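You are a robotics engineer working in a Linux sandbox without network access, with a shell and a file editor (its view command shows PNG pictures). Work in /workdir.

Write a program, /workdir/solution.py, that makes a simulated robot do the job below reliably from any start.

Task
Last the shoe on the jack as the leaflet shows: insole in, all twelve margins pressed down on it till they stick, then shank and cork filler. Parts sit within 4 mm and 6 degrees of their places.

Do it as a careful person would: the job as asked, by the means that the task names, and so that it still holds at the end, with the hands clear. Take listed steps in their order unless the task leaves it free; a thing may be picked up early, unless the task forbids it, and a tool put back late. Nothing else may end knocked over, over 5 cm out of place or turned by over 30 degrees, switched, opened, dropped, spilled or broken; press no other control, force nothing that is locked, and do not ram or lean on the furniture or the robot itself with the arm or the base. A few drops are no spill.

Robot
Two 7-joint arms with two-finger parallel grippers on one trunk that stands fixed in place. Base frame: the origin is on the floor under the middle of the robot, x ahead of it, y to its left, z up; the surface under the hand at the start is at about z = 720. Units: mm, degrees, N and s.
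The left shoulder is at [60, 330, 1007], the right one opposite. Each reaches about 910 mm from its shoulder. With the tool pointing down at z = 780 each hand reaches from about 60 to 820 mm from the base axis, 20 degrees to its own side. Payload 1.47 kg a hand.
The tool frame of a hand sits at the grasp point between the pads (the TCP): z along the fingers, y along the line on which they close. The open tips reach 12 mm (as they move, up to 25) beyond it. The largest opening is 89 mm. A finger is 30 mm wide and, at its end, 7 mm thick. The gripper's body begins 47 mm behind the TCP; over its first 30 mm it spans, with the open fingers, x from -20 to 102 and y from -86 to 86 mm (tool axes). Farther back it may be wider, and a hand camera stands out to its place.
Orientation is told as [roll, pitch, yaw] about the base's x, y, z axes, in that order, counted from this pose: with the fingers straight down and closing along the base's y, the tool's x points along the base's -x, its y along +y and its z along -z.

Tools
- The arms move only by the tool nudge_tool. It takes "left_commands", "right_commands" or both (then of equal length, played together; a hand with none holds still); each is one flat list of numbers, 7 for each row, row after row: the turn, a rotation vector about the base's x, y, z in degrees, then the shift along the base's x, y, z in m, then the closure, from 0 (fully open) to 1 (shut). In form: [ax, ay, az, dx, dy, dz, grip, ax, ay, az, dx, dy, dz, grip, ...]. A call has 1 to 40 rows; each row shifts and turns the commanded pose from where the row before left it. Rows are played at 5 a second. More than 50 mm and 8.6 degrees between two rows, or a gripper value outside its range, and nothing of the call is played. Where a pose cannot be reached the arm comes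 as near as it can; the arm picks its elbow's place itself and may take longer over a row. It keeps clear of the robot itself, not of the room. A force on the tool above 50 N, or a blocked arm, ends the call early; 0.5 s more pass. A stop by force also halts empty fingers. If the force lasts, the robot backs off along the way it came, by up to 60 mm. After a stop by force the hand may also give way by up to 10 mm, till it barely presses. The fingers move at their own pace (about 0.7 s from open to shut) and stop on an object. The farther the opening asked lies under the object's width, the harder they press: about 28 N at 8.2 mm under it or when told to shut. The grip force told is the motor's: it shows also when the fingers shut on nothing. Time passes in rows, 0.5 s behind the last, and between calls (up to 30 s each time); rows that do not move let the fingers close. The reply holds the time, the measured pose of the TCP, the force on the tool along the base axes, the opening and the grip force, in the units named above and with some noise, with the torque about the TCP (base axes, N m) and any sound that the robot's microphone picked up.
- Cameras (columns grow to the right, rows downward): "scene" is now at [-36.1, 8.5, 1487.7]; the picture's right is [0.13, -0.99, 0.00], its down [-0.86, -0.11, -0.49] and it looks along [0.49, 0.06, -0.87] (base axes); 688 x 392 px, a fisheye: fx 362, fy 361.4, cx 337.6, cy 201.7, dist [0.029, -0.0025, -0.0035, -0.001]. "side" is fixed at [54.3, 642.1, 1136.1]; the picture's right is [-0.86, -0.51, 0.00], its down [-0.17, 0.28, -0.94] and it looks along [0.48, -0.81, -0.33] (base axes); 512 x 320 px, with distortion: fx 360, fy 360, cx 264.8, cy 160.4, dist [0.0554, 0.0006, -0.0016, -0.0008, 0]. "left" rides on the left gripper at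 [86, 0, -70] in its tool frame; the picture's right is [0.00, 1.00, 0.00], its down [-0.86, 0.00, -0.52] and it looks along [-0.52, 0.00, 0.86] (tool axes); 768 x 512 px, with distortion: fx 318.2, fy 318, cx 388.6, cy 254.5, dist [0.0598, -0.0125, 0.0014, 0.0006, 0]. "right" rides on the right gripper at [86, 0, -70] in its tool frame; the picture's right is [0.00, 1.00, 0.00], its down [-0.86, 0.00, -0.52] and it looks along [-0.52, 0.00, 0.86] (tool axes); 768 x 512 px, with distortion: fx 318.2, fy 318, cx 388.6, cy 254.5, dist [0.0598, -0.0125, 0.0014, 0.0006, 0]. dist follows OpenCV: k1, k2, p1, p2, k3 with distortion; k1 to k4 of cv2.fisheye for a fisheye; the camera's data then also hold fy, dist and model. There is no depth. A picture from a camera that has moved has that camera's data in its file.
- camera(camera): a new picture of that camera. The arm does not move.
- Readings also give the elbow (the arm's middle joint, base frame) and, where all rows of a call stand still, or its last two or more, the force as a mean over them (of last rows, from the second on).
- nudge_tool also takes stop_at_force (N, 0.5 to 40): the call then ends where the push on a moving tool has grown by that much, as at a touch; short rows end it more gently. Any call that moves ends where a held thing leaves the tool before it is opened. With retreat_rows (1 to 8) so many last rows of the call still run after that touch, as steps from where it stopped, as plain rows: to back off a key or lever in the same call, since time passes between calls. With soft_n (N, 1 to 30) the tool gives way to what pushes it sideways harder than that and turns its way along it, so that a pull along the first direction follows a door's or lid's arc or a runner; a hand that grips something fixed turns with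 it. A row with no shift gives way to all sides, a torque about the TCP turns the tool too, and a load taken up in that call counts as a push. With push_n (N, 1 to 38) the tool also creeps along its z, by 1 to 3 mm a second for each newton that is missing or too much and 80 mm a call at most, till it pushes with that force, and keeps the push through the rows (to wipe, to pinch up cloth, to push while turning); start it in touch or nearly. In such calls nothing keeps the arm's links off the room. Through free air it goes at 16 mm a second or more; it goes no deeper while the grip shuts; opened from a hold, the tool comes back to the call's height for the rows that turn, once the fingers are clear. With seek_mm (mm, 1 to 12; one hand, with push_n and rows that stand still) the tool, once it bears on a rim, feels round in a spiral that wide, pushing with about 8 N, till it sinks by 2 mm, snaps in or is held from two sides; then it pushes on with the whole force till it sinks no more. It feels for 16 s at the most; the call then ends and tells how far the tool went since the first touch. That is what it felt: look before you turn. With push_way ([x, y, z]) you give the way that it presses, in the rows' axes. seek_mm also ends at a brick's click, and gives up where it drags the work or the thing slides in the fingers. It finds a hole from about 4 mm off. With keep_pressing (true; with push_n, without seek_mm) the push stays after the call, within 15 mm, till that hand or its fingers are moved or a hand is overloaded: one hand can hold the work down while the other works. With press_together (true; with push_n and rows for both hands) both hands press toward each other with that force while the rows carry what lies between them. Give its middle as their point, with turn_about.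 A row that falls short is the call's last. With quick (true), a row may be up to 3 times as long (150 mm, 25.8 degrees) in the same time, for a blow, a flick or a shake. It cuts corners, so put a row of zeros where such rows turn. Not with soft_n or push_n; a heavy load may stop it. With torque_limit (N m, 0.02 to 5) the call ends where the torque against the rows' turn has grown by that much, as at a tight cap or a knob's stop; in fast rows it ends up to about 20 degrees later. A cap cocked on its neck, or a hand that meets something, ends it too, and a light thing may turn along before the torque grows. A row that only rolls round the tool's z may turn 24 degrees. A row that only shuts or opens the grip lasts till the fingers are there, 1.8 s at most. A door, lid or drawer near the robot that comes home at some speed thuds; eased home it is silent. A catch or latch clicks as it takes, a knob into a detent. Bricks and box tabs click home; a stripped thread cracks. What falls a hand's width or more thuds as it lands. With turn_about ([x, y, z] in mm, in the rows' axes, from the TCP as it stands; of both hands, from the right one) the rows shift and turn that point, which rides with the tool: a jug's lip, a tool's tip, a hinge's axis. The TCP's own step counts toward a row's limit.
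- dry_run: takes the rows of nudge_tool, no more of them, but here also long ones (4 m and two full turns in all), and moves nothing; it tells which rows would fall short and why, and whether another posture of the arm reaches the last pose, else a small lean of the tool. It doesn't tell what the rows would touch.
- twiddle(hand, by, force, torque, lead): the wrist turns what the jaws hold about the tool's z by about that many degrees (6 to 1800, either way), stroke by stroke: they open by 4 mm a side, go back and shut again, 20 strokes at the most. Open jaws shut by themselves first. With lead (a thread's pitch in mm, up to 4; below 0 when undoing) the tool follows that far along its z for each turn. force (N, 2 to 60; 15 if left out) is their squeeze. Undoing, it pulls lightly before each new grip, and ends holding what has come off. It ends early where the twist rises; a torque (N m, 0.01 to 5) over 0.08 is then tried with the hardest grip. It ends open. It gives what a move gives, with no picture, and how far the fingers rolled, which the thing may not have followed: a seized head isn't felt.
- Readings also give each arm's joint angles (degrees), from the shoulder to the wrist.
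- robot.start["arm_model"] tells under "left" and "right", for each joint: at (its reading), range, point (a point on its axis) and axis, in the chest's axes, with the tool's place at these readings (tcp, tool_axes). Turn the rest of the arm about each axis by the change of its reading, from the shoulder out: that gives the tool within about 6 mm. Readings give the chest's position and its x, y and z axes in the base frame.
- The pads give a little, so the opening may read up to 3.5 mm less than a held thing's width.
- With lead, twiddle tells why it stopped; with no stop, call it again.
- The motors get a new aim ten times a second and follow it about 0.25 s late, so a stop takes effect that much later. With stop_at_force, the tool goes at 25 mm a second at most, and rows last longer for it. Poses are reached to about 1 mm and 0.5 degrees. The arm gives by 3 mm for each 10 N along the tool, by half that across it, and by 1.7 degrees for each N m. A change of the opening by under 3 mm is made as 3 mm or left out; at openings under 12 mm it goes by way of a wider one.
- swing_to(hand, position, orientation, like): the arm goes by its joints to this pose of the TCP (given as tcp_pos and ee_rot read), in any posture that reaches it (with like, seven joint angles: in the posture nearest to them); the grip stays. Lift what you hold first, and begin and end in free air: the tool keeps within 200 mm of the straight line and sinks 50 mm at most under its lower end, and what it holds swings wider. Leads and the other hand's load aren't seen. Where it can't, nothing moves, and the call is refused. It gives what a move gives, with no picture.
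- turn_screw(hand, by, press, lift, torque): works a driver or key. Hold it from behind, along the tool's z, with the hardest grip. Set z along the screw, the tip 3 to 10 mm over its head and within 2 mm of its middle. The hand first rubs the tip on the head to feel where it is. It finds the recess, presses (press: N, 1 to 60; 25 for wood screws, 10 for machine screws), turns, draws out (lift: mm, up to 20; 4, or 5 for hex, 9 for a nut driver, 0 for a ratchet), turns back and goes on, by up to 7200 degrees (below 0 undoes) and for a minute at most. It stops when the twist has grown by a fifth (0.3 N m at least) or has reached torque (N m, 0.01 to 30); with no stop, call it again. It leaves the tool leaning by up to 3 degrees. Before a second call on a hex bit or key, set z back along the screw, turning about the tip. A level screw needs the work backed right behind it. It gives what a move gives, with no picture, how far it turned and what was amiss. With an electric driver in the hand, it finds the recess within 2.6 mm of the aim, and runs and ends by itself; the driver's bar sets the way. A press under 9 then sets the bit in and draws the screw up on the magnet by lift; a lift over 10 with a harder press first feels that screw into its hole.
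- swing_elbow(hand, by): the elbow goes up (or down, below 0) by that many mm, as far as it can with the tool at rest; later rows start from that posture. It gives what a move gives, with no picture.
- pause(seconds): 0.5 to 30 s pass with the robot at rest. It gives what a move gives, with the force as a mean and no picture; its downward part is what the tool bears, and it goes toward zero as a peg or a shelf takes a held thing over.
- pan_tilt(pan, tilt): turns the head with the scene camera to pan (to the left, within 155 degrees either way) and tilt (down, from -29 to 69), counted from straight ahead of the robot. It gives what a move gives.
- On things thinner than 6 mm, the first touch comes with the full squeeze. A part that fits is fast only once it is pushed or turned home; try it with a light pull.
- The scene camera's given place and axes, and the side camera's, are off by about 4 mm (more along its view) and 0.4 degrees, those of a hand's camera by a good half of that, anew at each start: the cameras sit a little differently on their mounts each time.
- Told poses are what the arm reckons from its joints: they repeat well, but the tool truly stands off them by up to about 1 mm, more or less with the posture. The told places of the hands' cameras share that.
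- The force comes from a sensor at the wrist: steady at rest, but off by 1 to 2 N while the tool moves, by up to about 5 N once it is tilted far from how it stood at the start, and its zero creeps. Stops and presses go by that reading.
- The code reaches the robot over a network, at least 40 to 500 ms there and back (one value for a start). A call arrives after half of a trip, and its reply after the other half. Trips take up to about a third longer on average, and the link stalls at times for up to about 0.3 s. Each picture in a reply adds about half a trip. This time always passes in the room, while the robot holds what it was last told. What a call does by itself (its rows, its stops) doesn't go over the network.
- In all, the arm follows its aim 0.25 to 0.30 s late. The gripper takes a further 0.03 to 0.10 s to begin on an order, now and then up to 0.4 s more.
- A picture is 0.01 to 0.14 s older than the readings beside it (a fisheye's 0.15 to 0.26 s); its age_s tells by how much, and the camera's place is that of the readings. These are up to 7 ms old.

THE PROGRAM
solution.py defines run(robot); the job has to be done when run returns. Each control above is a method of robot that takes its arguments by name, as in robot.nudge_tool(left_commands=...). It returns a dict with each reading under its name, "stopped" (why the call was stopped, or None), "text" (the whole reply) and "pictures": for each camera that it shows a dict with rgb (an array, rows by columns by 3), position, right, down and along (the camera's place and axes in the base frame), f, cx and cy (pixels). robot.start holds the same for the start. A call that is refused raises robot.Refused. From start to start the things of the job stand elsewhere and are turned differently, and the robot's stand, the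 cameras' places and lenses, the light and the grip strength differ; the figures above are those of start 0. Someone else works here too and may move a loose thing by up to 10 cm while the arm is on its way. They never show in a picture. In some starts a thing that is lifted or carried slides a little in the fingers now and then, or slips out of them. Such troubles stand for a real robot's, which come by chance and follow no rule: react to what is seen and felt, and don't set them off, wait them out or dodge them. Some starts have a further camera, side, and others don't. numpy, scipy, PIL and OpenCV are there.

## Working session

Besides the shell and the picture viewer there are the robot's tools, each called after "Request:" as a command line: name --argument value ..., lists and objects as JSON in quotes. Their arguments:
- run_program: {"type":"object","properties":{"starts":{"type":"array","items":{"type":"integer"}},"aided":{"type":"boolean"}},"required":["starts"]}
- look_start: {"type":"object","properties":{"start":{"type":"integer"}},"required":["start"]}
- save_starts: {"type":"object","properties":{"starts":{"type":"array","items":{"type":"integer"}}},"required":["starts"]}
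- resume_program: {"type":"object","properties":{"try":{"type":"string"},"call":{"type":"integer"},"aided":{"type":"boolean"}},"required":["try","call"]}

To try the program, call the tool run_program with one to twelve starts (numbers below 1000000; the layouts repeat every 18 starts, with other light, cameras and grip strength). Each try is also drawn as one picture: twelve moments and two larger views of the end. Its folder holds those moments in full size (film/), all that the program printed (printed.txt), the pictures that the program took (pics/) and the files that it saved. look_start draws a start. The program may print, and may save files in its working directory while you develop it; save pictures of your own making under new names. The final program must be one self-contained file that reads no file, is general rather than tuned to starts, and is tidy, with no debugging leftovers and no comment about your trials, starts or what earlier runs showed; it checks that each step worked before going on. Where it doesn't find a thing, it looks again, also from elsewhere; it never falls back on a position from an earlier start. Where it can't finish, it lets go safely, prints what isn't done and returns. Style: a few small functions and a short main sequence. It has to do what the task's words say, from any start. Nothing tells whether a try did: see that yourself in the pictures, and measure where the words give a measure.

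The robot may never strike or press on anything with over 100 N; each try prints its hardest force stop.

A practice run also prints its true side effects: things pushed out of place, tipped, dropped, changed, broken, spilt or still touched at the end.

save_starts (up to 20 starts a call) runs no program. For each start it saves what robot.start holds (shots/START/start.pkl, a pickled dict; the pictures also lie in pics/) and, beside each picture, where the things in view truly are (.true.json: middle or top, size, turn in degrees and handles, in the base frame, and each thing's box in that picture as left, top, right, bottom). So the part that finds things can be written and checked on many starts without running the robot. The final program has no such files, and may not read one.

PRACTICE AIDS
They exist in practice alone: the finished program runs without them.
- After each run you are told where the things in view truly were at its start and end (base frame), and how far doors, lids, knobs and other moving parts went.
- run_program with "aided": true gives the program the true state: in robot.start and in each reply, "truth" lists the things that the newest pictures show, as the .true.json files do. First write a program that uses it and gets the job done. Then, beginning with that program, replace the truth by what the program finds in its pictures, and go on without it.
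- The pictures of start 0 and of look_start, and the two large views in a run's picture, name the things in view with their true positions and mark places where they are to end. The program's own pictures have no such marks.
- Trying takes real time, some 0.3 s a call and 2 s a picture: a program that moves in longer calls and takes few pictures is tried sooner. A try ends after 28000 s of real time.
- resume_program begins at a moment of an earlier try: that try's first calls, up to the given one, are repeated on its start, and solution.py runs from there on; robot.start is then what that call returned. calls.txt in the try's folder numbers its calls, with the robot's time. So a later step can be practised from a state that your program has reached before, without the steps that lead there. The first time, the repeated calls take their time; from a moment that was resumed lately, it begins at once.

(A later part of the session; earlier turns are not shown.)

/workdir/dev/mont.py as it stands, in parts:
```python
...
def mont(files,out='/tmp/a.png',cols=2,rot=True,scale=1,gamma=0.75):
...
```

View /tmp/a.png

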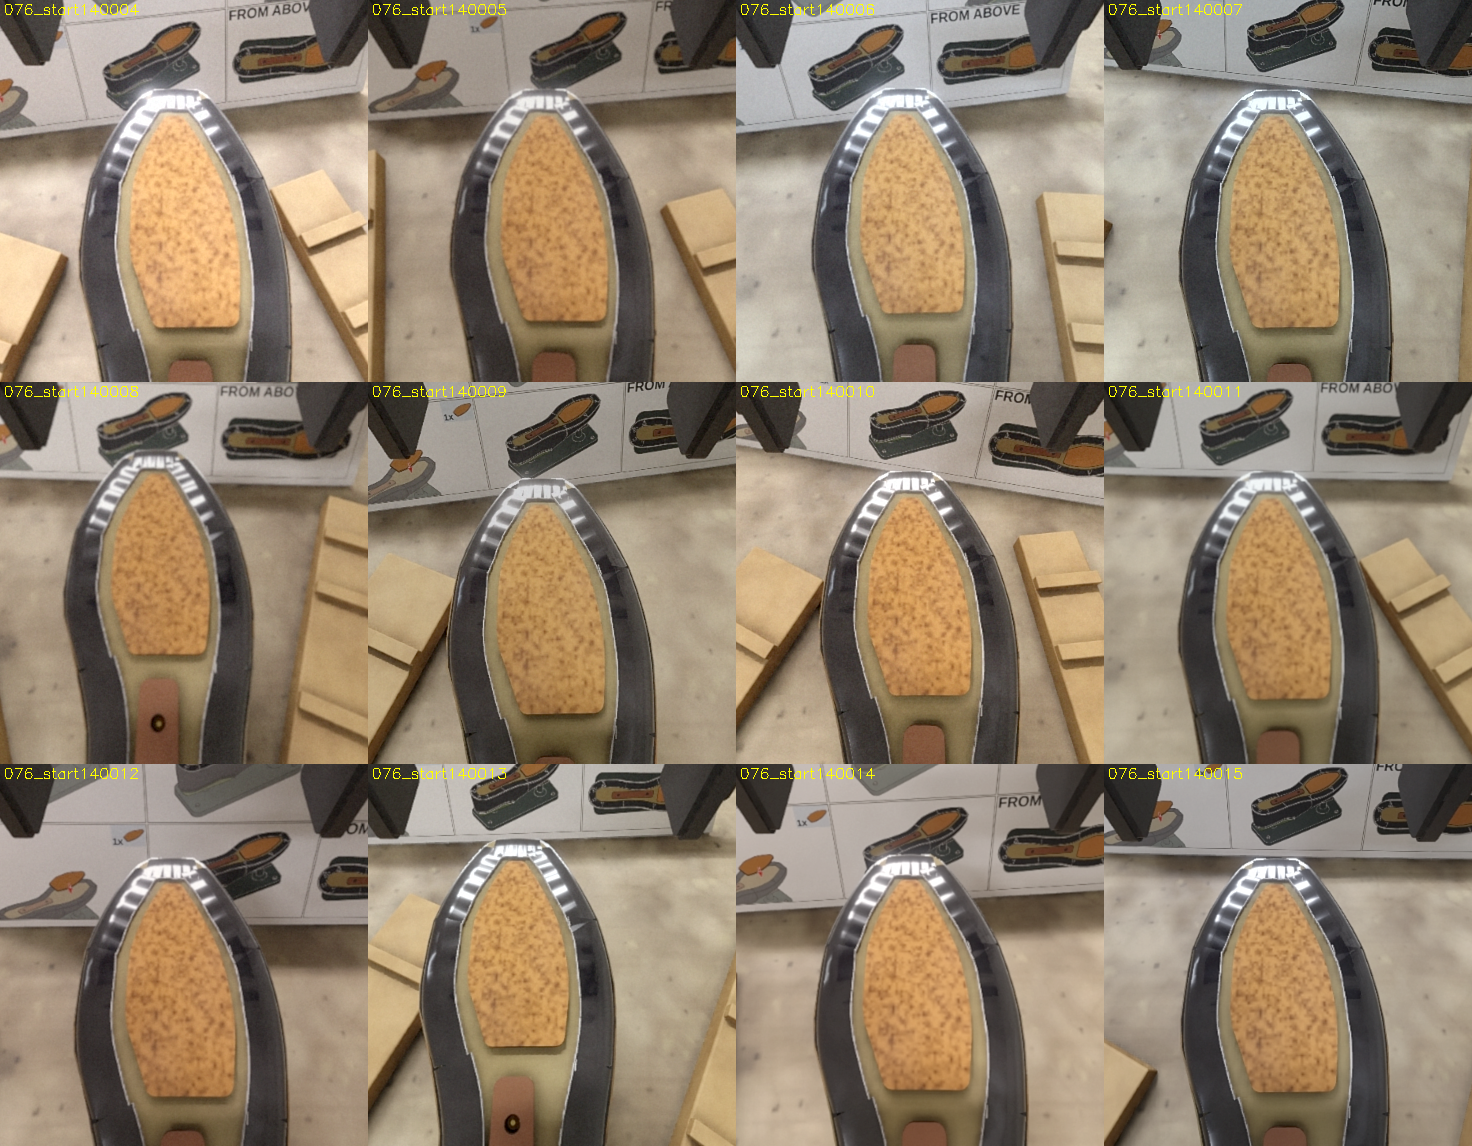

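Request:
run_program --starts '[140016,140017,140018,140019,140020,140021]'

```text
start 140016: the program ran to its end; ended at 462 s after 238 calls; force stops 0; side effects: none; picture: runs/077_start140016/film.png
truly, at the start (base frame, mm): riveted insole board middle [586.0, 17.0, 754.0], turned -38.0 degrees; wooden shank middle [361.0, -118.0, 752.0], turned -22.0 degrees; cork filler middle [497.0, -174.0, 752.0], turned -22.0 degrees; jack shoe heel back margin middle [453.0, 6.0, 847.0], turned to 102.0 degrees (shut 0.0, open 102.0); jack shoe inner heel corner margin middle [488.0, 15.0, 847.0], turned to 102.0 degrees (shut 0.0, open 102.0); jack shoe outer heel corner margin middle [445.0, -28.0, 847.0], turned to 102.0 degrees (shut 0.0, open 102.0); jack shoe outer ball margin middle [559.0, -168.0, 848.0], turned to 102.0 degrees (shut 0.0, open 102.0); jack shoe outer waist margin middle [515.0, -111.0, 847.0], turned to 102.0 degrees (shut 0.0, open 102.0); jack shoe outer quarter margin middle [472.0, -63.0, 846.0], turned to 102.0 degrees (shut 0.0, open 102.0); jack shoe inner quarter margin middle [522.0, -14.0, 847.0], turned to 102.0 degrees (shut 0.0, open 102.0); jack shoe outer toe margin middle [613.0, -201.0, 847.0], turned to 102.0 degrees (shut 0.0, open 102.0); jack shoe inner waist margin middle [566.0, -61.0, 848.0], turned to 102.0 degrees (shut 0.0, open 102.0); filler rest middle [435.0, -149.0, 735.0], turned -22.0 degrees; jack shoe toe tip margin middle [662.0, -198.0, 846.0], turned to 102.0 degrees (shut 0.0, open 102.0); jack shoe inner ball margin middle [625.0, -99.0, 849.0], turned to 102.0 degrees (shut 0.0, open 102.0); jack shoe inner toe margin middle [664.0, -149.0, 847.0], turned to 102.0 degrees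 (shut 0.0, open 102.0)
truly, at the end (base frame, mm): riveted insole board middle [556.0, -96.0, 838.0], turned -45.0 degrees; wooden shank middle [529.0, -72.0, 839.0], turned -45.0 degrees; cork filler middle [609.0, -150.0, 839.0], turned -45.0 degrees; jack shoe outer ball margin middle [569.0, -158.0, 839.0], turned to 0.5 degrees (shut 0.0, open 102.0); jack shoe outer waist margin middle [525.0, -103.0, 839.0], turned to 0.5 degrees (shut 0.0, open 102.0); filler rest middle [426.0, -156.0, 735.0], turned -20.0 degrees; jack shoe outer toe margin middle [617.0, -189.0, 839.0], turned to 0.5 degrees (shut 0.0, open 102.0); jack shoe outer quarter margin middle [481.0, -55.0, 839.0], turned to 0.5 degrees (shut 0.0, open 102.0); jack shoe outer heel corner margin middle [458.0, -24.0, 839.0], turned to 0.5 degrees (shut 0.0, open 102.0); jack shoe inner waist margin middle [557.0, -72.0, 839.0], turned to 0.5 degrees (shut 0.0, open 102.0); jack shoe toe tip margin middle [653.0, -189.0, 839.0], turned to 0.5 degrees (shut 0.0, open 102.0); jack shoe heel back margin middle [463.0, -4.0, 839.0], turned to 0.5 degrees (shut 0.0, open 102.0); jack shoe inner ball margin middle [617.0, -112.0, 839.0], turned to 0.5 degrees (shut 0.0, open 102.0); jack shoe inner quarter margin middle [512.0, -22.0, 839.0], turned to 0.5 degrees (shut 0.0, open 102.0); jack shoe inner toe margin middle [652.0, -155.0, 839.0], turned to 0.5 degrees (shut 0.0, open 102.0); jack shoe inner heel corner margin middle [483.0, 2.0, 839.0], turned to 0.5 degrees (shut 0.0, open 102.0)
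truly, parts that move: jack shoe heel back margin turns from 0 (shut) to 102 (open) degrees: 102 at the start, -0 to 102 on the way, 0.5 at the end; jack shoe inner heel corner margin turns from 0 (shut) to 102 (open) degrees: 102 at the start, -0 to 102.6 on the way, 0.5 at the end; jack shoe outer heel corner margin turns from 0 (shut) to 102 (open) degrees: 102 at the start, -0 to 102.2 on the way, 0.5 at the end; jack shoe outer ball margin turns from 0 (shut) to 102 (open) degrees: 102 at the start, -0 to 102 on the way, 0.5 at the end; jack shoe outer waist margin turns from 0 (shut) to 102 (open) degrees: 102 at the start, -0 to 102 on the way, 0.5 at the end; jack shoe outer quarter margin turns from 0 (shut) to 102 (open) degrees: 102 at the start, -0 to 102 on the way, 0.5 at the end; jack shoe inner quarter margin turns from 0 (shut) to 102 (open) degrees: 102 at the start, -0 to 102 on the way, 0.5 at the end; jack shoe outer toe margin turns from 0 (shut) to 102 (open) degrees: 102 at the start, -0 to 102 on the way, 0.5 at the end

start 140017: the program ran to its end; ended at 441 s after 237 calls; force stops 0; side effects: none; picture: runs/077_start140017/film.png
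truly, at the start (base frame, mm): riveted insole board middle [372.0, 64.0, 754.0], turned -3.0 degrees; wooden shank middle [262.0, -201.0, 752.0], turned -6.0 degrees; cork filler middle [408.0, -217.0, 752.0], turned -6.0 degrees; jack shoe inner waist margin middle [393.0, 8.0, 848.0], turned to 102.0 degrees (shut 0.0, open 102.0); jack shoe inner quarter margin middle [329.0, 9.0, 847.0], turned to 102.0 degrees (shut 0.0, open 102.0); jack shoe inner ball margin middle [462.0, 22.0, 849.0], turned to 102.0 degrees (shut 0.0, open 102.0); jack shoe inner heel corner margin middle [284.0, 6.0, 847.0], turned to 102.0 degrees (shut 0.0, open 102.0); jack shoe outer waist margin middle [393.0, -65.0, 847.0], turned to 102.0 degrees (shut 0.0, open 102.0); jack shoe outer quarter margin middle [328.0, -61.0, 846.0], turned to 102.0 degrees (shut 0.0, open 102.0); jack shoe inner toe margin middle [525.0, 14.0, 847.0], turned to 102.0 degrees (shut 0.0, open 102.0); jack shoe heel back margin middle [266.0, -25.0, 847.0], turned to 102.0 degrees (shut 0.0, open 102.0); jack shoe outer heel corner margin middle [284.0, -55.0, 847.0], turned to 102.0 degrees (shut 0.0, open 102.0); jack shoe outer ball margin middle [464.0, -74.0, 848.0], turned to 102.0 degrees (shut 0.0, open 102.0); jack shoe outer toe margin middle [525.0, -58.0, 847.0], turned to 102.0 degrees (shut 0.0, open 102.0); filler rest middle [342.0, -210.0, 735.0], turned -6.0 degrees; jack shoe toe tip margin middle [558.0, -22.0, 846.0], turned to 102.0 degrees (shut 0.0, open 102.0)
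truly, at the end (base frame, mm): riveted insole board middle [413.0, -26.0, 838.0], turned 0.0 degrees; wooden shank middle [376.0, -28.0, 839.0], turned 0.0 degrees; cork filler middle [484.0, -26.0, 839.0], turned 0.0 degrees; filler rest middle [342.0, -210.0, 735.0], turned -6.0 degrees; jack shoe outer quarter margin middle [329.0, -48.0, 839.0], turned to 0.5 degrees (shut 0.0, open 102.0); jack shoe outer waist margin middle [394.0, -52.0, 839.0], turned to 0.5 degrees (shut 0.0, open 102.0); jack shoe outer heel corner margin middle [291.0, -43.0, 839.0], turned to 0.5 degrees (shut 0.0, open 102.0); jack shoe outer ball margin middle [464.0, -59.0, 839.0], turned to 0.5 degrees (shut 0.0, open 102.0); jack shoe heel back margin middle [280.0, -25.0, 839.0], turned to 0.5 degrees (shut 0.0, open 102.0); lasted black shoe middle [515.0, 590.0, 786.0], turned -90.0 degrees; jack shoe inner heel corner margin middle [291.0, -7.0, 839.0], turned to 0.5 degrees (shut 0.0, open 102.0); jack shoe inner quarter margin middle [328.0, -4.0, 839.0], turned to 0.5 degrees (shut 0.0, open 102.0); jack shoe inner waist margin middle [394.0, -7.0, 839.0], turned to 0.6 degrees (shut 0.0, open 102.0); jack shoe outer toe margin middle [520.0, -47.0, 839.0], turned to 0.5 degrees (shut 0.0, open 102.0); jack shoe inner ball margin middle [465.0, 7.0, 839.0], turned to 0.5 degrees (shut 0.0, open 102.0); soling cradle middle [515.0, 590.0, 754.0], turned -90.0 degrees
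truly, parts that move: jack shoe inner waist margin turns from 0 (shut) to 102 (open) degrees: 102 at the start, -0 to 102 on the way, 0.6 at the end; jack shoe inner quarter margin turns from 0 (shut) to 102 (open) degrees: 102 at the start, -0 to 102 on the way, 0.5 at the end; jack shoe inner ball margin turns from 0 (shut) to 102 (open) degrees: 102 at the start, -0 to 102 on the way, 0.5 at the end; jack shoe inner heel corner margin turns from 0 (shut) to 102 (open) degrees: 102 at the start, -0 to 104.3 on the way, 0.5 at the end; jack shoe outer waist margin turns from 0 (shut) to 102 (open) degrees: 102 at the start, -0 to 102 on the way, 0.5 at the end; jack shoe outer quarter margin turns from 0 (shut) to 102 (open) degrees: 102 at the start, -0 to 102 on the way, 0.5 at the end; jack shoe inner toe margin turns from 0 (shut) to 102 (open) degrees: 102 at the start, -0 to 102 on the way, 0.5 at the end; jack shoe heel back margin turns from 0 (shut) to 102 (open) degrees: 102 at the start, -0 to 102 on the way, 0.5 at the end

start 140018: the program ran to its end; ended at 402 s after 223 calls; force stops 0; side effects: none; picture: runs/077_start140018/film.png
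truly, at the start (base frame, mm): riveted insole board middle [457.0, 43.0, 754.0], turned -7.0 degrees; wooden shank middle [365.0, -178.0, 752.0], turned -26.0 degrees; cork filler middle [497.0, -244.0, 752.0], turned -26.0 degrees; jack shoe inner quarter margin middle [379.0, -41.0, 847.0], turned to 102.0 degrees (shut 0.0, open 102.0); jack shoe inner waist margin middle [443.0, -42.0, 848.0], turned to 102.0 degrees (shut 0.0, open 102.0); jack shoe inner heel corner margin middle [334.0, -44.0, 847.0], turned to 102.0 degrees (shut 0.0, open 102.0); jack shoe heel back margin middle [316.0, -75.0, 847.0], turned to 102.0 degrees (shut 0.0, open 102.0); jack shoe inner ball margin middle [512.0, -28.0, 849.0], turned to 102.0 degrees (shut 0.0, open 102.0); jack shoe outer quarter margin middle [379.0, -111.0, 846.0], turned to 102.0 degrees (shut 0.0, open 102.0); jack shoe outer heel corner margin middle [334.0, -105.0, 847.0], turned to 102.0 degrees (shut 0.0, open 102.0); jack shoe outer waist margin middle [443.0, -115.0, 847.0], turned to 102.0 degrees (shut 0.0, open 102.0); jack shoe inner toe margin middle [575.0, -36.0, 847.0], turned to 102.0 degrees (shut 0.0, open 102.0); jack shoe outer ball margin middle [514.0, -124.0, 848.0], turned to 102.0 degrees (shut 0.0, open 102.0); jack shoe outer toe margin middle [575.0, -108.0, 847.0], turned to 102.0 degrees (shut 0.0, open 102.0); jack shoe toe tip margin middle [608.0, -72.0, 846.0], turned to 102.0 degrees (shut 0.0, open 102.0); insole rest middle [457.0, 44.0, 735.0], turned -7.0 degrees
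truly, at the end (base frame, mm): riveted insole board middle [463.0, -75.0, 838.0], turned -1.0 degrees; wooden shank middle [426.0, -77.0, 839.0], turned -1.0 degrees; cork filler middle [535.0, -75.0, 839.0], turned 0.0 degrees; jack shoe outer quarter margin middle [379.0, -98.0, 839.0], turned to 0.5 degrees (shut 0.0, open 102.0); jack shoe outer heel corner margin middle [341.0, -93.0, 839.0], turned to 0.5 degrees (shut 0.0, open 102.0); jack shoe outer waist margin middle [444.0, -102.0, 839.0], turned to 0.5 degrees (shut 0.0, open 102.0); jack shoe heel back margin middle [330.0, -75.0, 839.0], turned to 0.5 degrees (shut 0.0, open 102.0); jack shoe inner heel corner margin middle [341.0, -57.0, 839.0], turned to 0.5 degrees (shut 0.0, open 102.0); filler rest middle [437.0, -214.0, 735.0], turned -26.0 degrees; jack shoe inner quarter margin middle [378.0, -54.0, 839.0], turned to 0.5 degrees (shut 0.0, open 102.0); jack shoe outer ball margin middle [514.0, -109.0, 839.0], turned to 0.5 degrees (shut 0.0, open 102.0); jack shoe inner waist margin middle [444.0, -57.0, 839.0], turned to 0.5 degrees (shut 0.0, open 102.0); lasted black shoe middle [565.0, 540.0, 786.0], turned -90.0 degrees; jack shoe outer toe margin middle [570.0, -97.0, 839.0], turned to 0.5 degrees (shut 0.0, open 102.0); jack shoe inner ball margin middle [515.0, -43.0, 839.0], turned to 0.5 degrees (shut 0.0, open 102.0); soling cradle middle [565.0, 540.0, 754.0], turned -90.0 degrees
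truly, parts that move: jack shoe inner quarter margin turns from 0 (shut) to 102 (open) degrees: 102 at the start, -0 to 102 on the way, 0.5 at the end; jack shoe inner waist margin turns from 0 (shut) to 102 (open) degrees: 102 at the start, -0 to 113.4 on the way, 0.5 at the end; jack shoe inner heel corner margin turns from 0 (shut) to 102 (open) degrees: 102 at the start, -0 to 102 on the way, 0.5 at the end; jack shoe heel back margin turns from 0 (shut) to 102 (open) degrees: 102 at the start, -0 to 102 on the way, 0.5 at the end; jack shoe inner ball margin turns from 0 (shut) to 102 (open) degrees: 102 at the start, -0 to 102 on the way, 0.5 at the end; jack shoe outer quarter margin turns from 0 (shut) to 102 (open) degrees: 102 at the start, -0 to 102 on the way, 0.5 at the end; jack shoe outer heel corner margin turns from 0 (shut) to 102 (open) degrees: 102 at the start, -0 to 102 on the way, 0.5 at the end; jack shoe outer waist margin turns from 0 (shut) to 102 (open) degrees: 102 at the start, -0 to 113.3 on the way, 0.5 at the end

start 140019: the program ran to its end; ended at 446 s after 222 calls; force stops 0; side effects: none; picture: runs/077_start140019/film.png
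truly, at the start (base frame, mm): riveted insole board middle [417.0, 132.0, 754.0], turned 7.0 degrees; wooden shank middle [397.0, -172.0, 752.0], turned -16.0 degrees; cork filler middle [538.0, -214.0, 752.0], turned -16.0 degrees; jack shoe inner quarter margin middle [379.0, -41.0, 847.0], turned to 102.0 degrees (shut 0.0, open 102.0); jack shoe inner heel corner margin middle [334.0, -44.0, 847.0], turned to 102.0 degrees (shut 0.0, open 102.0); jack shoe inner waist margin middle [443.0, -42.0, 848.0], turned to 102.0 degrees (shut 0.0, open 102.0); jack shoe outer heel corner margin middle [334.0, -105.0, 847.0], turned to 102.0 degrees (shut 0.0, open 102.0); jack shoe outer quarter margin middle [379.0, -111.0, 846.0], turned to 102.0 degrees (shut 0.0, open 102.0); jack shoe inner ball margin middle [512.0, -28.0, 849.0], turned to 102.0 degrees (shut 0.0, open 102.0); jack shoe heel back margin middle [316.0, -75.0, 847.0], turned to 102.0 degrees (shut 0.0, open 102.0); jack shoe outer waist margin middle [443.0, -115.0, 847.0], turned to 102.0 degrees (shut 0.0, open 102.0); jack shoe inner toe margin middle [575.0, -36.0, 847.0], turned to 102.0 degrees (shut 0.0, open 102.0); jack shoe outer ball margin middle [514.0, -124.0, 848.0], turned to 102.0 degrees (shut 0.0, open 102.0); insole rest middle [417.0, 132.0, 735.0], turned 7.0 degrees; jack shoe toe tip margin middle [608.0, -72.0, 846.0], turned to 102.0 degrees (shut 0.0, open 102.0); jack shoe outer toe margin middle [575.0, -108.0, 847.0], turned to 102.0 degrees (shut 0.0, open 102.0)
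truly, at the end (base frame, mm): riveted insole board middle [462.0, -74.0, 838.0], turned 0.0 degrees; wooden shank middle [426.0, -76.0, 839.0], turned 0.0 degrees; cork filler middle [536.0, -76.0, 839.0], turned 0.0 degrees; jack shoe outer quarter margin middle [379.0, -98.0, 839.0], turned to 0.6 degrees (shut 0.0, open 102.0); jack shoe outer heel corner margin middle [341.0, -93.0, 839.0], turned to 0.5 degrees (shut 0.0, open 102.0); jack shoe outer waist margin middle [444.0, -102.0, 839.0], turned to 0.5 degrees (shut 0.0, open 102.0); jack shoe heel back margin middle [330.0, -75.0, 839.0], turned to 0.5 degrees (shut 0.0, open 102.0); jack shoe inner heel corner margin middle [341.0, -57.0, 839.0], turned to 0.5 degrees (shut 0.0, open 102.0); jack shoe inner quarter margin middle [378.0, -54.0, 839.0], turned to 0.5 degrees (shut 0.0, open 102.0); jack shoe outer ball margin middle [514.0, -109.0, 839.0], turned to 0.5 degrees (shut 0.0, open 102.0); jack shoe inner waist margin middle [444.0, -57.0, 839.0], turned to 0.5 degrees (shut 0.0, open 102.0); filler rest middle [474.0, -194.0, 735.0], turned -16.0 degrees; insole rest middle [418.0, 132.0, 735.0], turned 7.0 degrees; lasted black shoe middle [565.0, 540.0, 786.0], turned -90.0 degrees; jack shoe outer toe margin middle [570.0, -97.0, 839.0], turned to 0.5 degrees (shut 0.0, open 102.0); jack shoe inner ball margin middle [515.0, -43.0, 839.0], turned to 0.5 degrees (shut 0.0, open 102.0)
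truly, parts that move: jack shoe inner quarter margin turns from 0 (shut) to 102 (open) degrees: 102 at the start, -0 to 102 on the way, 0.5 at the end; jack shoe inner heel corner margin turns from 0 (shut) to 102 (open) degrees: 102 at the start, -0 to 102 on the way, 0.5 at the end; jack shoe inner waist margin turns from 0 (shut) to 102 (open) degrees: 102 at the start, -0 to 115.5 on the way, 0.5 at the end; jack shoe outer heel corner margin turns from 0 (shut) to 102 (open) degrees: 102 at the start, -0 to 102 on the way, 0.5 at the end; jack shoe outer quarter margin turns from 0 (shut) to 102 (open) degrees: 102 at the start, -0 to 102 on the way, 0.6 at the end; jack shoe inner ball margin turns from 0 (shut) to 102 (open) degrees: 102 at the start, -0 to 102 on the way, 0.5 at the end; jack shoe heel back margin turns from 0 (shut) to 102 (open) degrees: 102 at the start, -0 to 102 on the way, 0.5 at the end; jack shoe outer waist margin turns from 0 (shut) to 102 (open) degrees: 102 at the start, -0 to 113.7 on the way, 0.5 at the end

start 140020: the program ran to its end; ended at 374 s after 223 calls; force stops 0; side effects: none; picture: runs/077_start140020/film.png
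truly, at the start (base frame, mm): riveted insole board middle [516.0, 160.0, 754.0], turned 16.0 degrees; wooden shank middle [429.0, -146.0, 752.0], turned -24.0 degrees; cork filler middle [563.0, -206.0, 752.0], turned -24.0 degrees; jack shoe outer quarter margin middle [428.0, -61.0, 846.0], turned to 102.0 degrees (shut 0.0, open 102.0); jack shoe outer heel corner margin middle [384.0, -55.0, 847.0], turned to 102.0 degrees (shut 0.0, open 102.0); jack shoe outer waist margin middle [493.0, -65.0, 847.0], turned to 102.0 degrees (shut 0.0, open 102.0); jack shoe inner heel corner margin middle [384.0, 6.0, 847.0], turned to 102.0 degrees (shut 0.0, open 102.0); jack shoe heel back margin middle [366.0, -25.0, 847.0], turned to 102.0 degrees (shut 0.0, open 102.0); jack shoe inner quarter margin middle [429.0, 9.0, 847.0], turned to 102.0 degrees (shut 0.0, open 102.0); jack shoe outer ball margin middle [564.0, -74.0, 848.0], turned to 102.0 degrees (shut 0.0, open 102.0); jack shoe inner waist margin middle [493.0, 8.0, 848.0], turned to 102.0 degrees (shut 0.0, open 102.0); jack shoe outer toe margin middle [625.0, -58.0, 847.0], turned to 102.0 degrees (shut 0.0, open 102.0); jack shoe inner ball margin middle [562.0, 22.0, 849.0], turned to 102.0 degrees (shut 0.0, open 102.0); filler rest middle [502.0, -179.0, 735.0], turned -24.0 degrees; jack shoe inner toe margin middle [625.0, 14.0, 847.0], turned to 102.0 degrees (shut 0.0, open 102.0); jack shoe toe tip margin middle [658.0, -22.0, 846.0], turned to 102.0 degrees (shut 0.0, open 102.0)
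truly, at the end (base frame, mm): riveted insole board middle [513.0, -25.0, 838.0], turned -1.0 degrees; wooden shank middle [476.0, -27.0, 839.0], turned -1.0 degrees; cork filler middle [586.0, -26.0, 839.0], turned 0.0 degrees; jack shoe outer heel corner margin middle [391.0, -43.0, 839.0], turned to 0.5 degrees (shut 0.0, open 102.0); jack shoe outer quarter margin middle [429.0, -48.0, 839.0], turned to 0.5 degrees (shut 0.0, open 102.0); jack shoe heel back margin middle [380.0, -25.0, 839.0], turned to 0.5 degrees (shut 0.0, open 102.0); jack shoe outer waist margin middle [494.0, -52.0, 839.0], turned to 0.5 degrees (shut 0.0, open 102.0); filler rest middle [502.0, -179.0, 735.0], turned -24.0 degrees; jack shoe inner heel corner margin middle [391.0, -7.0, 839.0], turned to 0.5 degrees (shut 0.0, open 102.0); jack shoe inner quarter margin middle [428.0, -4.0, 839.0], turned to 0.5 degrees (shut 0.0, open 102.0); insole rest middle [516.0, 161.0, 735.0], turned 16.0 degrees; jack shoe outer ball margin middle [564.0, -59.0, 839.0], turned to 0.5 degrees (shut 0.0, open 102.0); jack shoe inner waist margin middle [494.0, -7.0, 839.0], turned to 0.5 degrees (shut 0.0, open 102.0)
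truly, parts that move: jack shoe outer quarter margin turns from 0 (shut) to 102 (open) degrees: 102 at the start, -0 to 102 on the way, 0.5 at the end; jack shoe outer heel corner margin turns from 0 (shut) to 102 (open) degrees: 102 at the start, -0 to 102 on the way, 0.5 at the end; jack shoe outer waist margin turns from 0 (shut) to 102 (open) degrees: 102 at the start, -0 to 112.4 on the way, 0.5 at the end; jack shoe inner heel corner margin turns from 0 (shut) to 102 (open) degrees: 102 at the start, -0 to 102 on the way, 0.5 at the end; jack shoe heel back margin turns from 0 (shut) to 102 (open) degrees: 102 at the start, -0 to 102 on the way, 0.5 at the end; jack shoe inner quarter margin turns from 0 (shut) to 102 (open) degrees: 102 at the start, -0 to 102.2 on the way, 0.5 at the end; jack shoe outer ball margin turns from 0 (shut) to 102 (open) degrees: 102 at the start, -0 to 102 on the way, 0.5 at the end; jack shoe inner waist margin turns from 0 (shut) to 102 (open) degrees: 102 at the start, -0 to 114.3 on the way, 0.5 at the end

start 140021: the program ran to its end; ended at 383 s after 233 calls; force stops 0; side effects: none; picture: runs/077_start140021/film.png
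truly, at the start (base frame, mm): riveted insole board middle [445.0, 53.0, 754.0], turned -6.0 degrees; wooden shank middle [330.0, -318.0, 752.0], turned 14.0 degrees; cork filler middle [473.0, -283.0, 752.0], turned 14.0 degrees; jack shoe inner ball margin middle [512.0, -78.0, 849.0], turned to 102.0 degrees (shut 0.0, open 102.0); jack shoe inner waist margin middle [443.0, -93.0, 848.0], turned to 102.0 degrees (shut 0.0, open 102.0); jack shoe inner toe margin middle [575.0, -86.0, 847.0], turned to 102.0 degrees (shut 0.0, open 102.0); jack shoe inner quarter margin middle [379.0, -91.0, 847.0], turned to 102.0 degrees (shut 0.0, open 102.0); jack shoe toe tip margin middle [608.0, -122.0, 846.0], turned to 102.0 degrees (shut 0.0, open 102.0); jack shoe outer ball margin middle [514.0, -174.0, 848.0], turned to 102.0 degrees (shut 0.0, open 102.0); jack shoe outer toe margin middle [575.0, -159.0, 847.0], turned to 102.0 degrees (shut 0.0, open 102.0); jack shoe outer waist margin middle [443.0, -165.0, 847.0], turned to 102.0 degrees (shut 0.0, open 102.0); jack shoe inner heel corner margin middle [334.0, -94.0, 847.0], turned to 102.0 degrees (shut 0.0, open 102.0); jack shoe outer quarter margin middle [378.0, -161.0, 846.0], turned to 102.0 degrees (shut 0.0, open 102.0); jack shoe heel back margin middle [316.0, -125.0, 847.0], turned to 102.0 degrees (shut 0.0, open 102.0); jack shoe outer heel corner margin middle [334.0, -155.0, 847.0], turned to 102.0 degrees (shut 0.0, open 102.0); filler rest middle [408.0, -299.0, 735.0], turned 14.0 degrees
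truly, at the end (base frame, mm): riveted insole board middle [461.0, -126.0, 838.0], turned -1.0 degrees; wooden shank middle [425.0, -128.0, 839.0], turned -1.0 degrees; cork filler middle [536.0, -126.0, 839.0], turned 0.0 degrees; jack shoe outer heel corner margin middle [341.0, -143.0, 839.0], turned to 0.5 degrees (shut 0.0, open 102.0); jack shoe outer quarter margin middle [379.0, -149.0, 839.0], turned to 0.5 degrees (shut 0.0, open 102.0); jack shoe heel back margin middle [330.0, -125.0, 839.0], turned to 0.5 degrees (shut 0.0, open 102.0); jack shoe outer waist margin middle [444.0, -152.0, 839.0], turned to 0.5 degrees (shut 0.0, open 102.0); jack shoe inner heel corner margin middle [341.0, -107.0, 839.0], turned to 0.5 degrees (shut 0.0, open 102.0); jack shoe inner quarter margin middle [378.0, -104.0, 839.0], turned to 0.5 degrees (shut 0.0, open 102.0); filler rest middle [408.0, -298.0, 735.0], turned 14.0 degrees; jack shoe outer ball margin middle [514.0, -160.0, 839.0], turned to 0.5 degrees (shut 0.0, open 102.0); jack shoe inner waist margin middle [444.0, -107.0, 839.0], turned to 0.5 degrees (shut 0.0, open 102.0); lasted black shoe middle [565.0, 490.0, 786.0], turned -90.0 degrees; jack shoe outer toe margin middle [570.0, -147.0, 839.0], turned to 0.5 degrees (shut 0.0, open 102.0); jack shoe inner ball margin middle [515.0, -93.0, 839.0], turned to 0.5 degrees (shut 0.0, open 102.0); jack shoe inner toe margin middle [570.0, -98.0, 839.0], turned to 0.5 degrees (shut 0.0, open 102.0)
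truly, parts that move: jack shoe inner ball margin turns from 0 (shut) to 102 (open) degrees: 102 at the start, -0 to 102 on the way, 0.5 at the end; jack shoe inner waist margin turns from 0 (shut) to 102 (open) degrees: 102 at the start, -0 to 109.8 on the way, 0.5 at the end; jack shoe inner toe margin turns from 0 (shut) to 102 (open) degrees: 102 at the start, -0 to 102 on the way, 0.5 at the end; jack shoe inner quarter margin turns from 0 (shut) to 102 (open) degrees: 102 at the start, -0 to 102 on the way, 0.5 at the end; jack shoe toe tip margin turns from 0 (shut) to 102 (open) degrees: 102 at the start, -0 to 102 on the way, 0.5 at the end; jack shoe outer ball margin turns from 0 (shut) to 102 (open) degrees: 102 at the start, -0 to 102 on the way, 0.5 at the end; jack shoe outer toe margin turns from 0 (shut) to 102 (open) degrees: 102 at the start, -0 to 102.1 on the way, 0.5 at the end; jack shoe outer waist margin turns from 0 (shut) to 102 (open) degrees: 102 at the start, -0 to 107.8 on the way, 0.5 at the end
```

```bash
cd /workdir && ls runs/076_start140011/pics | head -60; cat dev/mont.py
```

```text
000_left.json
000_left.png
000_right.json
000_right.png
000_scene.json
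000_scene.png
000_side.json
000_side.png
006_scene.json
006_scene.png
010_right.json
010_right.png
013_right.json
013_right.png
017_right.json
017_right.png
028_left.json
028_left.png
031_left.json
031_left.png
035_left.json
035_left.png
039_scene.json
039_scene.png
046_left.json
046_left.png
054_left.json
054_left.png
061_left.json
061_left.png
067_left.json
067_left.png
070_left.json
070_left.png
073_left.json
073_left.png
076_left.json
076_left.png
084_left.json
084_left.png
115_right.json
115_right.png
147_right.json
147_right.png
185_right.json
185_right.png
188_right.json
188_right.png
192_scene.json
192_scene.png
195_right.json
195_right.png
198_right.json
198_right.png
203_right.json
203_right.png
209_right.json
209_right.png
212_right.json
212_right.png
import cv2,numpy as np,sys
def mont(files,out='/tmp/a.png',cols=2,rot=True,scale=1,gamma=0.75):
    ims=[]
    for f in files:
        i=cv2.imread(f) if isinstance(f,str) else f
        if rot and isinstance(f,str) and ('left' in f or 'right' in f): i=cv2.rotate(i,cv2.ROTATE_180)
        i=(255*(i/255.)**gamma).astype(np.uint8)
        if scale!=1: i=cv2.resize(i,None,fx=scale,fy=scale,interpolation=cv2.INTER_AREA if scale<1 else cv2.INTER_CUBIC)
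        if isinstance(f,str): cv2.putText(i,f.split('/')[-1][:-4],(3,14),0,0.5,(0,255,255),1)
        ims.append(i)
    H=max(i.shape[0] for i in ims);W=max(i.shape[1] for i in ims)
    ims=[np.pad(i,((0,H-i.shape[0]),(0,W-i.shape[1]),(0,0))) for i in ims]
    while len(ims)%cols: ims.append(np.zeros_like(ims[0]))
    cv2.imwrite(out,np.vstack([np.hstack(ims[k:k+cols]) for k in range(0,len(ims),cols)]))
if __name__=='__main__':
    mont(sys.argv[4:],sys.argv[1],int(sys.argv[2]),scale=float(sys.argv[3]))
```

```bash
cd /workdir && cat runs/077_*/printed.txt | wc -c; python3 - <<'E'
import glob,sys,cv2
sys.path.insert(0,'dev')
from mont import mont
ims=[]
for d in sorted(glob.glob('runs/076_*')+glob.glob('runs/077_*')):
    P=sorted(glob.glob(d+'/pics/*.png'))
    k=max(i for i,f in enumerate(P) if 'scene' in f)
    im=cv2.rotate(cv2.imread(P[k-2]),cv2.ROTATE_180)[90:512,254:514].copy();cv2.putText(im,d[14:]+' '+P[k-2].split('/')[-1][:-4],(3,14),0,.5,(0,255,255));ims.append(im)
mont(ims,cols=6,scale=1)
E
python3 dev/mont.py /tmp/b.png 3 0.6 $(for d in runs/077_*; do ls $d/pics/*right.png | tail -1; done)
```

```text
0
```

View /tmp/a.png

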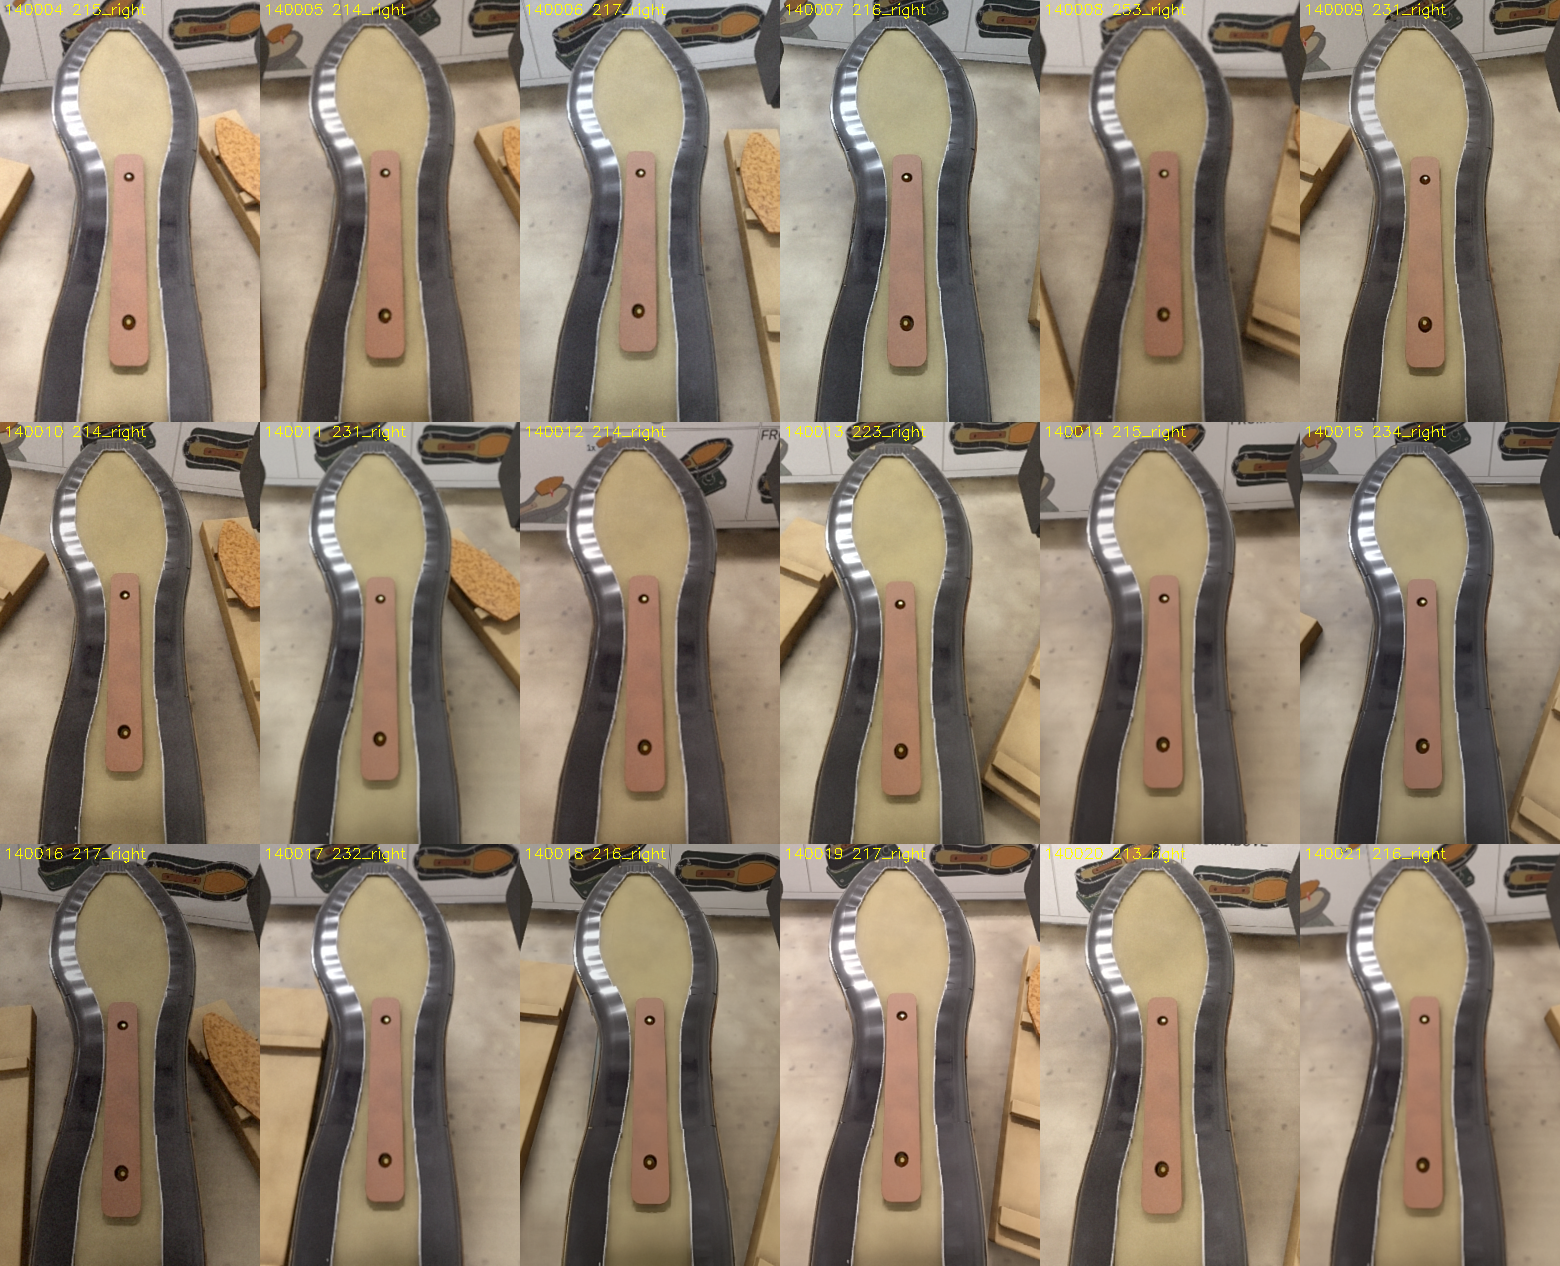

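View /tmp/b.png

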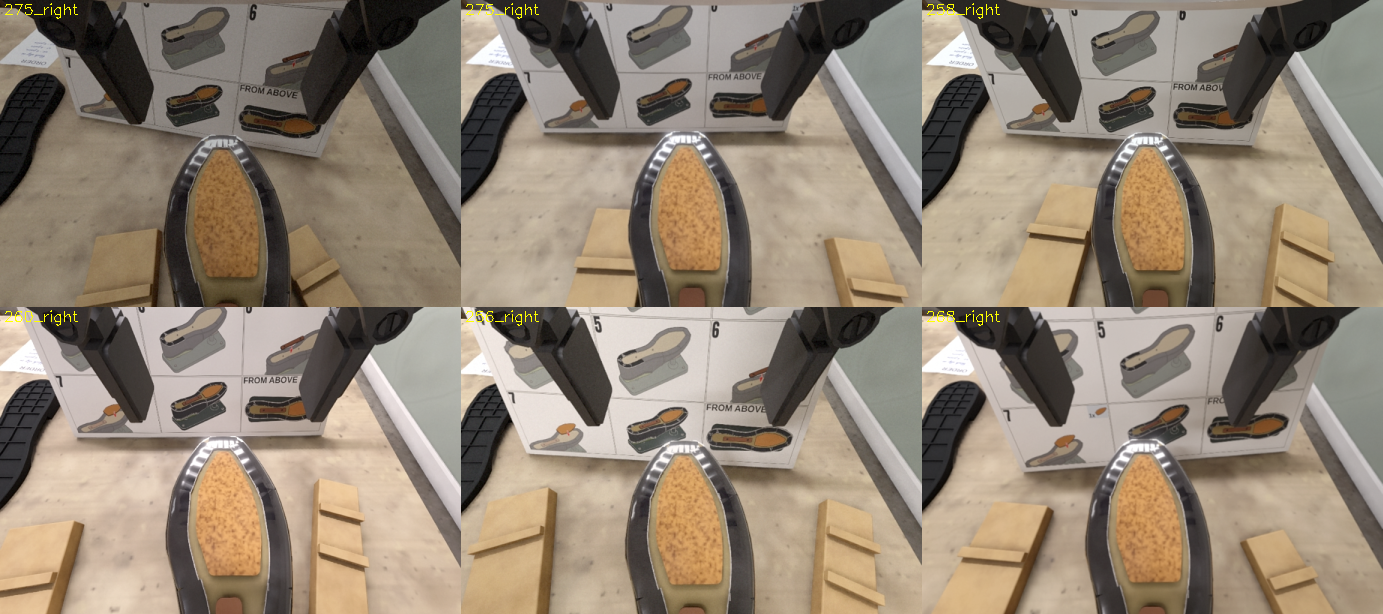

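```bash
cd /workdir && cmp solution.py /tmp/final_v14.py && echo same; ls runs/077_start140016; head -5 runs/077_start140016/calls.txt | cut -c1-200; grep -il -E "thud|sound|leaves|left the|slip" runs/076_*/calls.txt runs/077_*/calls.txt; for d in runs/076_* runs/077_*; do echo $d $(ls $d/pics/*.png | wc -l); done; grep -n -E "open\(|pickle|truth|import" solution.py
```

```text
same
calls.txt
film
film.png
pics
printed.txt
solution.py
1 2.6 s nudge_tool
2 3.9 s swing_to
3 5.7 s nudge_tool
4 7.0 s swing_to
5 7.3 s camera
runs/076_start140004 47
runs/076_start140005 43
runs/076_start140006 45
runs/076_start140007 44
runs/076_start140008 47
runs/076_start140009 45
runs/076_start140010 45
runs/076_start140011 45
runs/076_start140012 43
runs/076_start140013 43
runs/076_start140014 43
runs/076_start140015 45
runs/077_start140016 45
runs/077_start140017 45
runs/077_start140018 43
runs/077_start140019 43
runs/077_start140020 43
runs/077_start140021 44
7:from collections import namedtuple
8:from contextlib import suppress
9:from functools import lru_cache
10:from heapq import heappop, heappush
11:from itertools import product
13:import cv2
14:import numpy as np
15:from scipy.optimize import least_squares
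16:from scipy.spatial.transform import Rotation
```

View /workdir/runs/076_start140008/film.png

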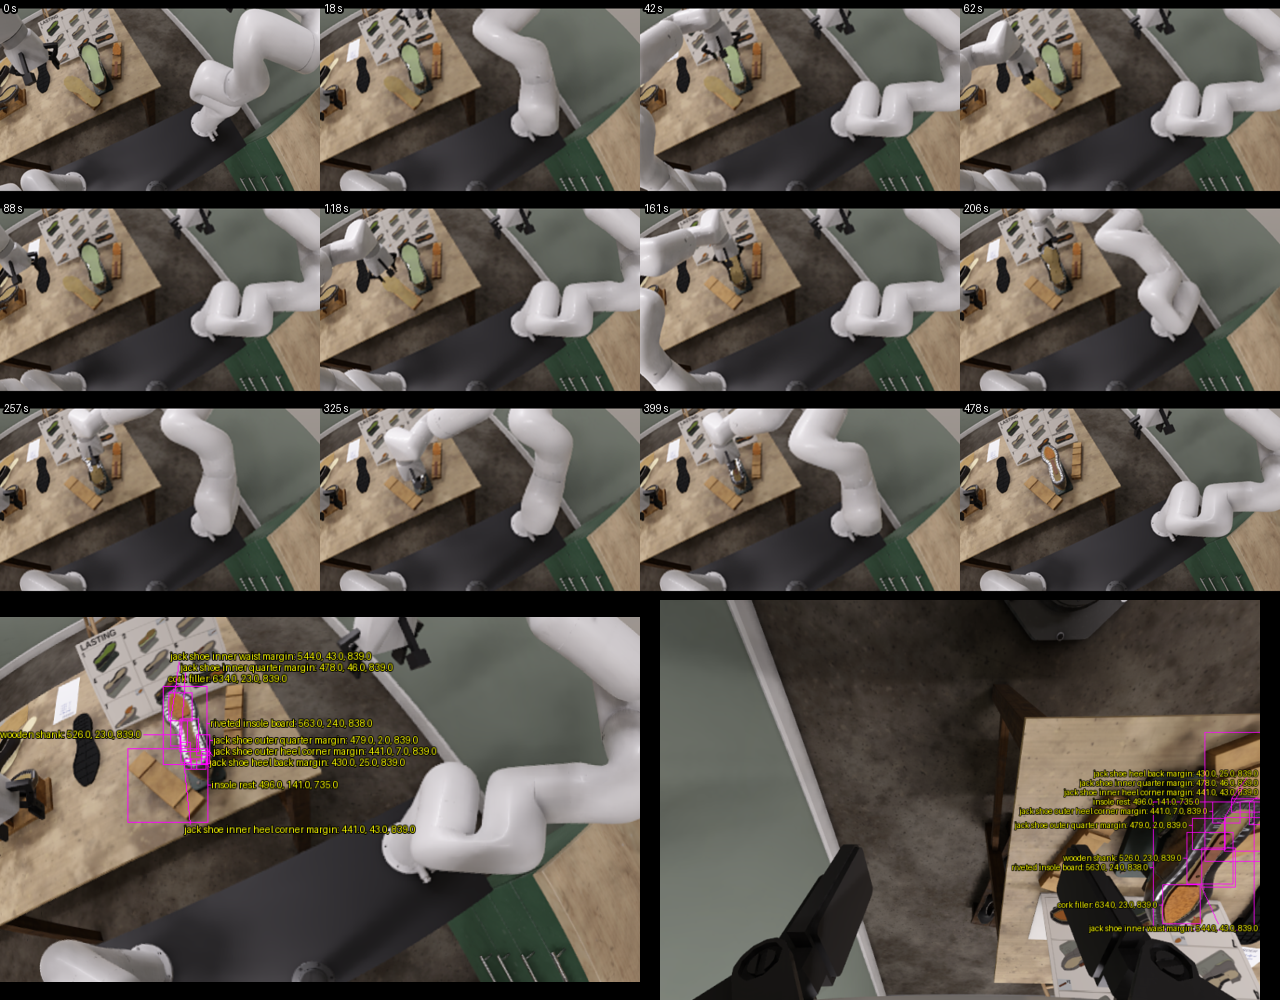

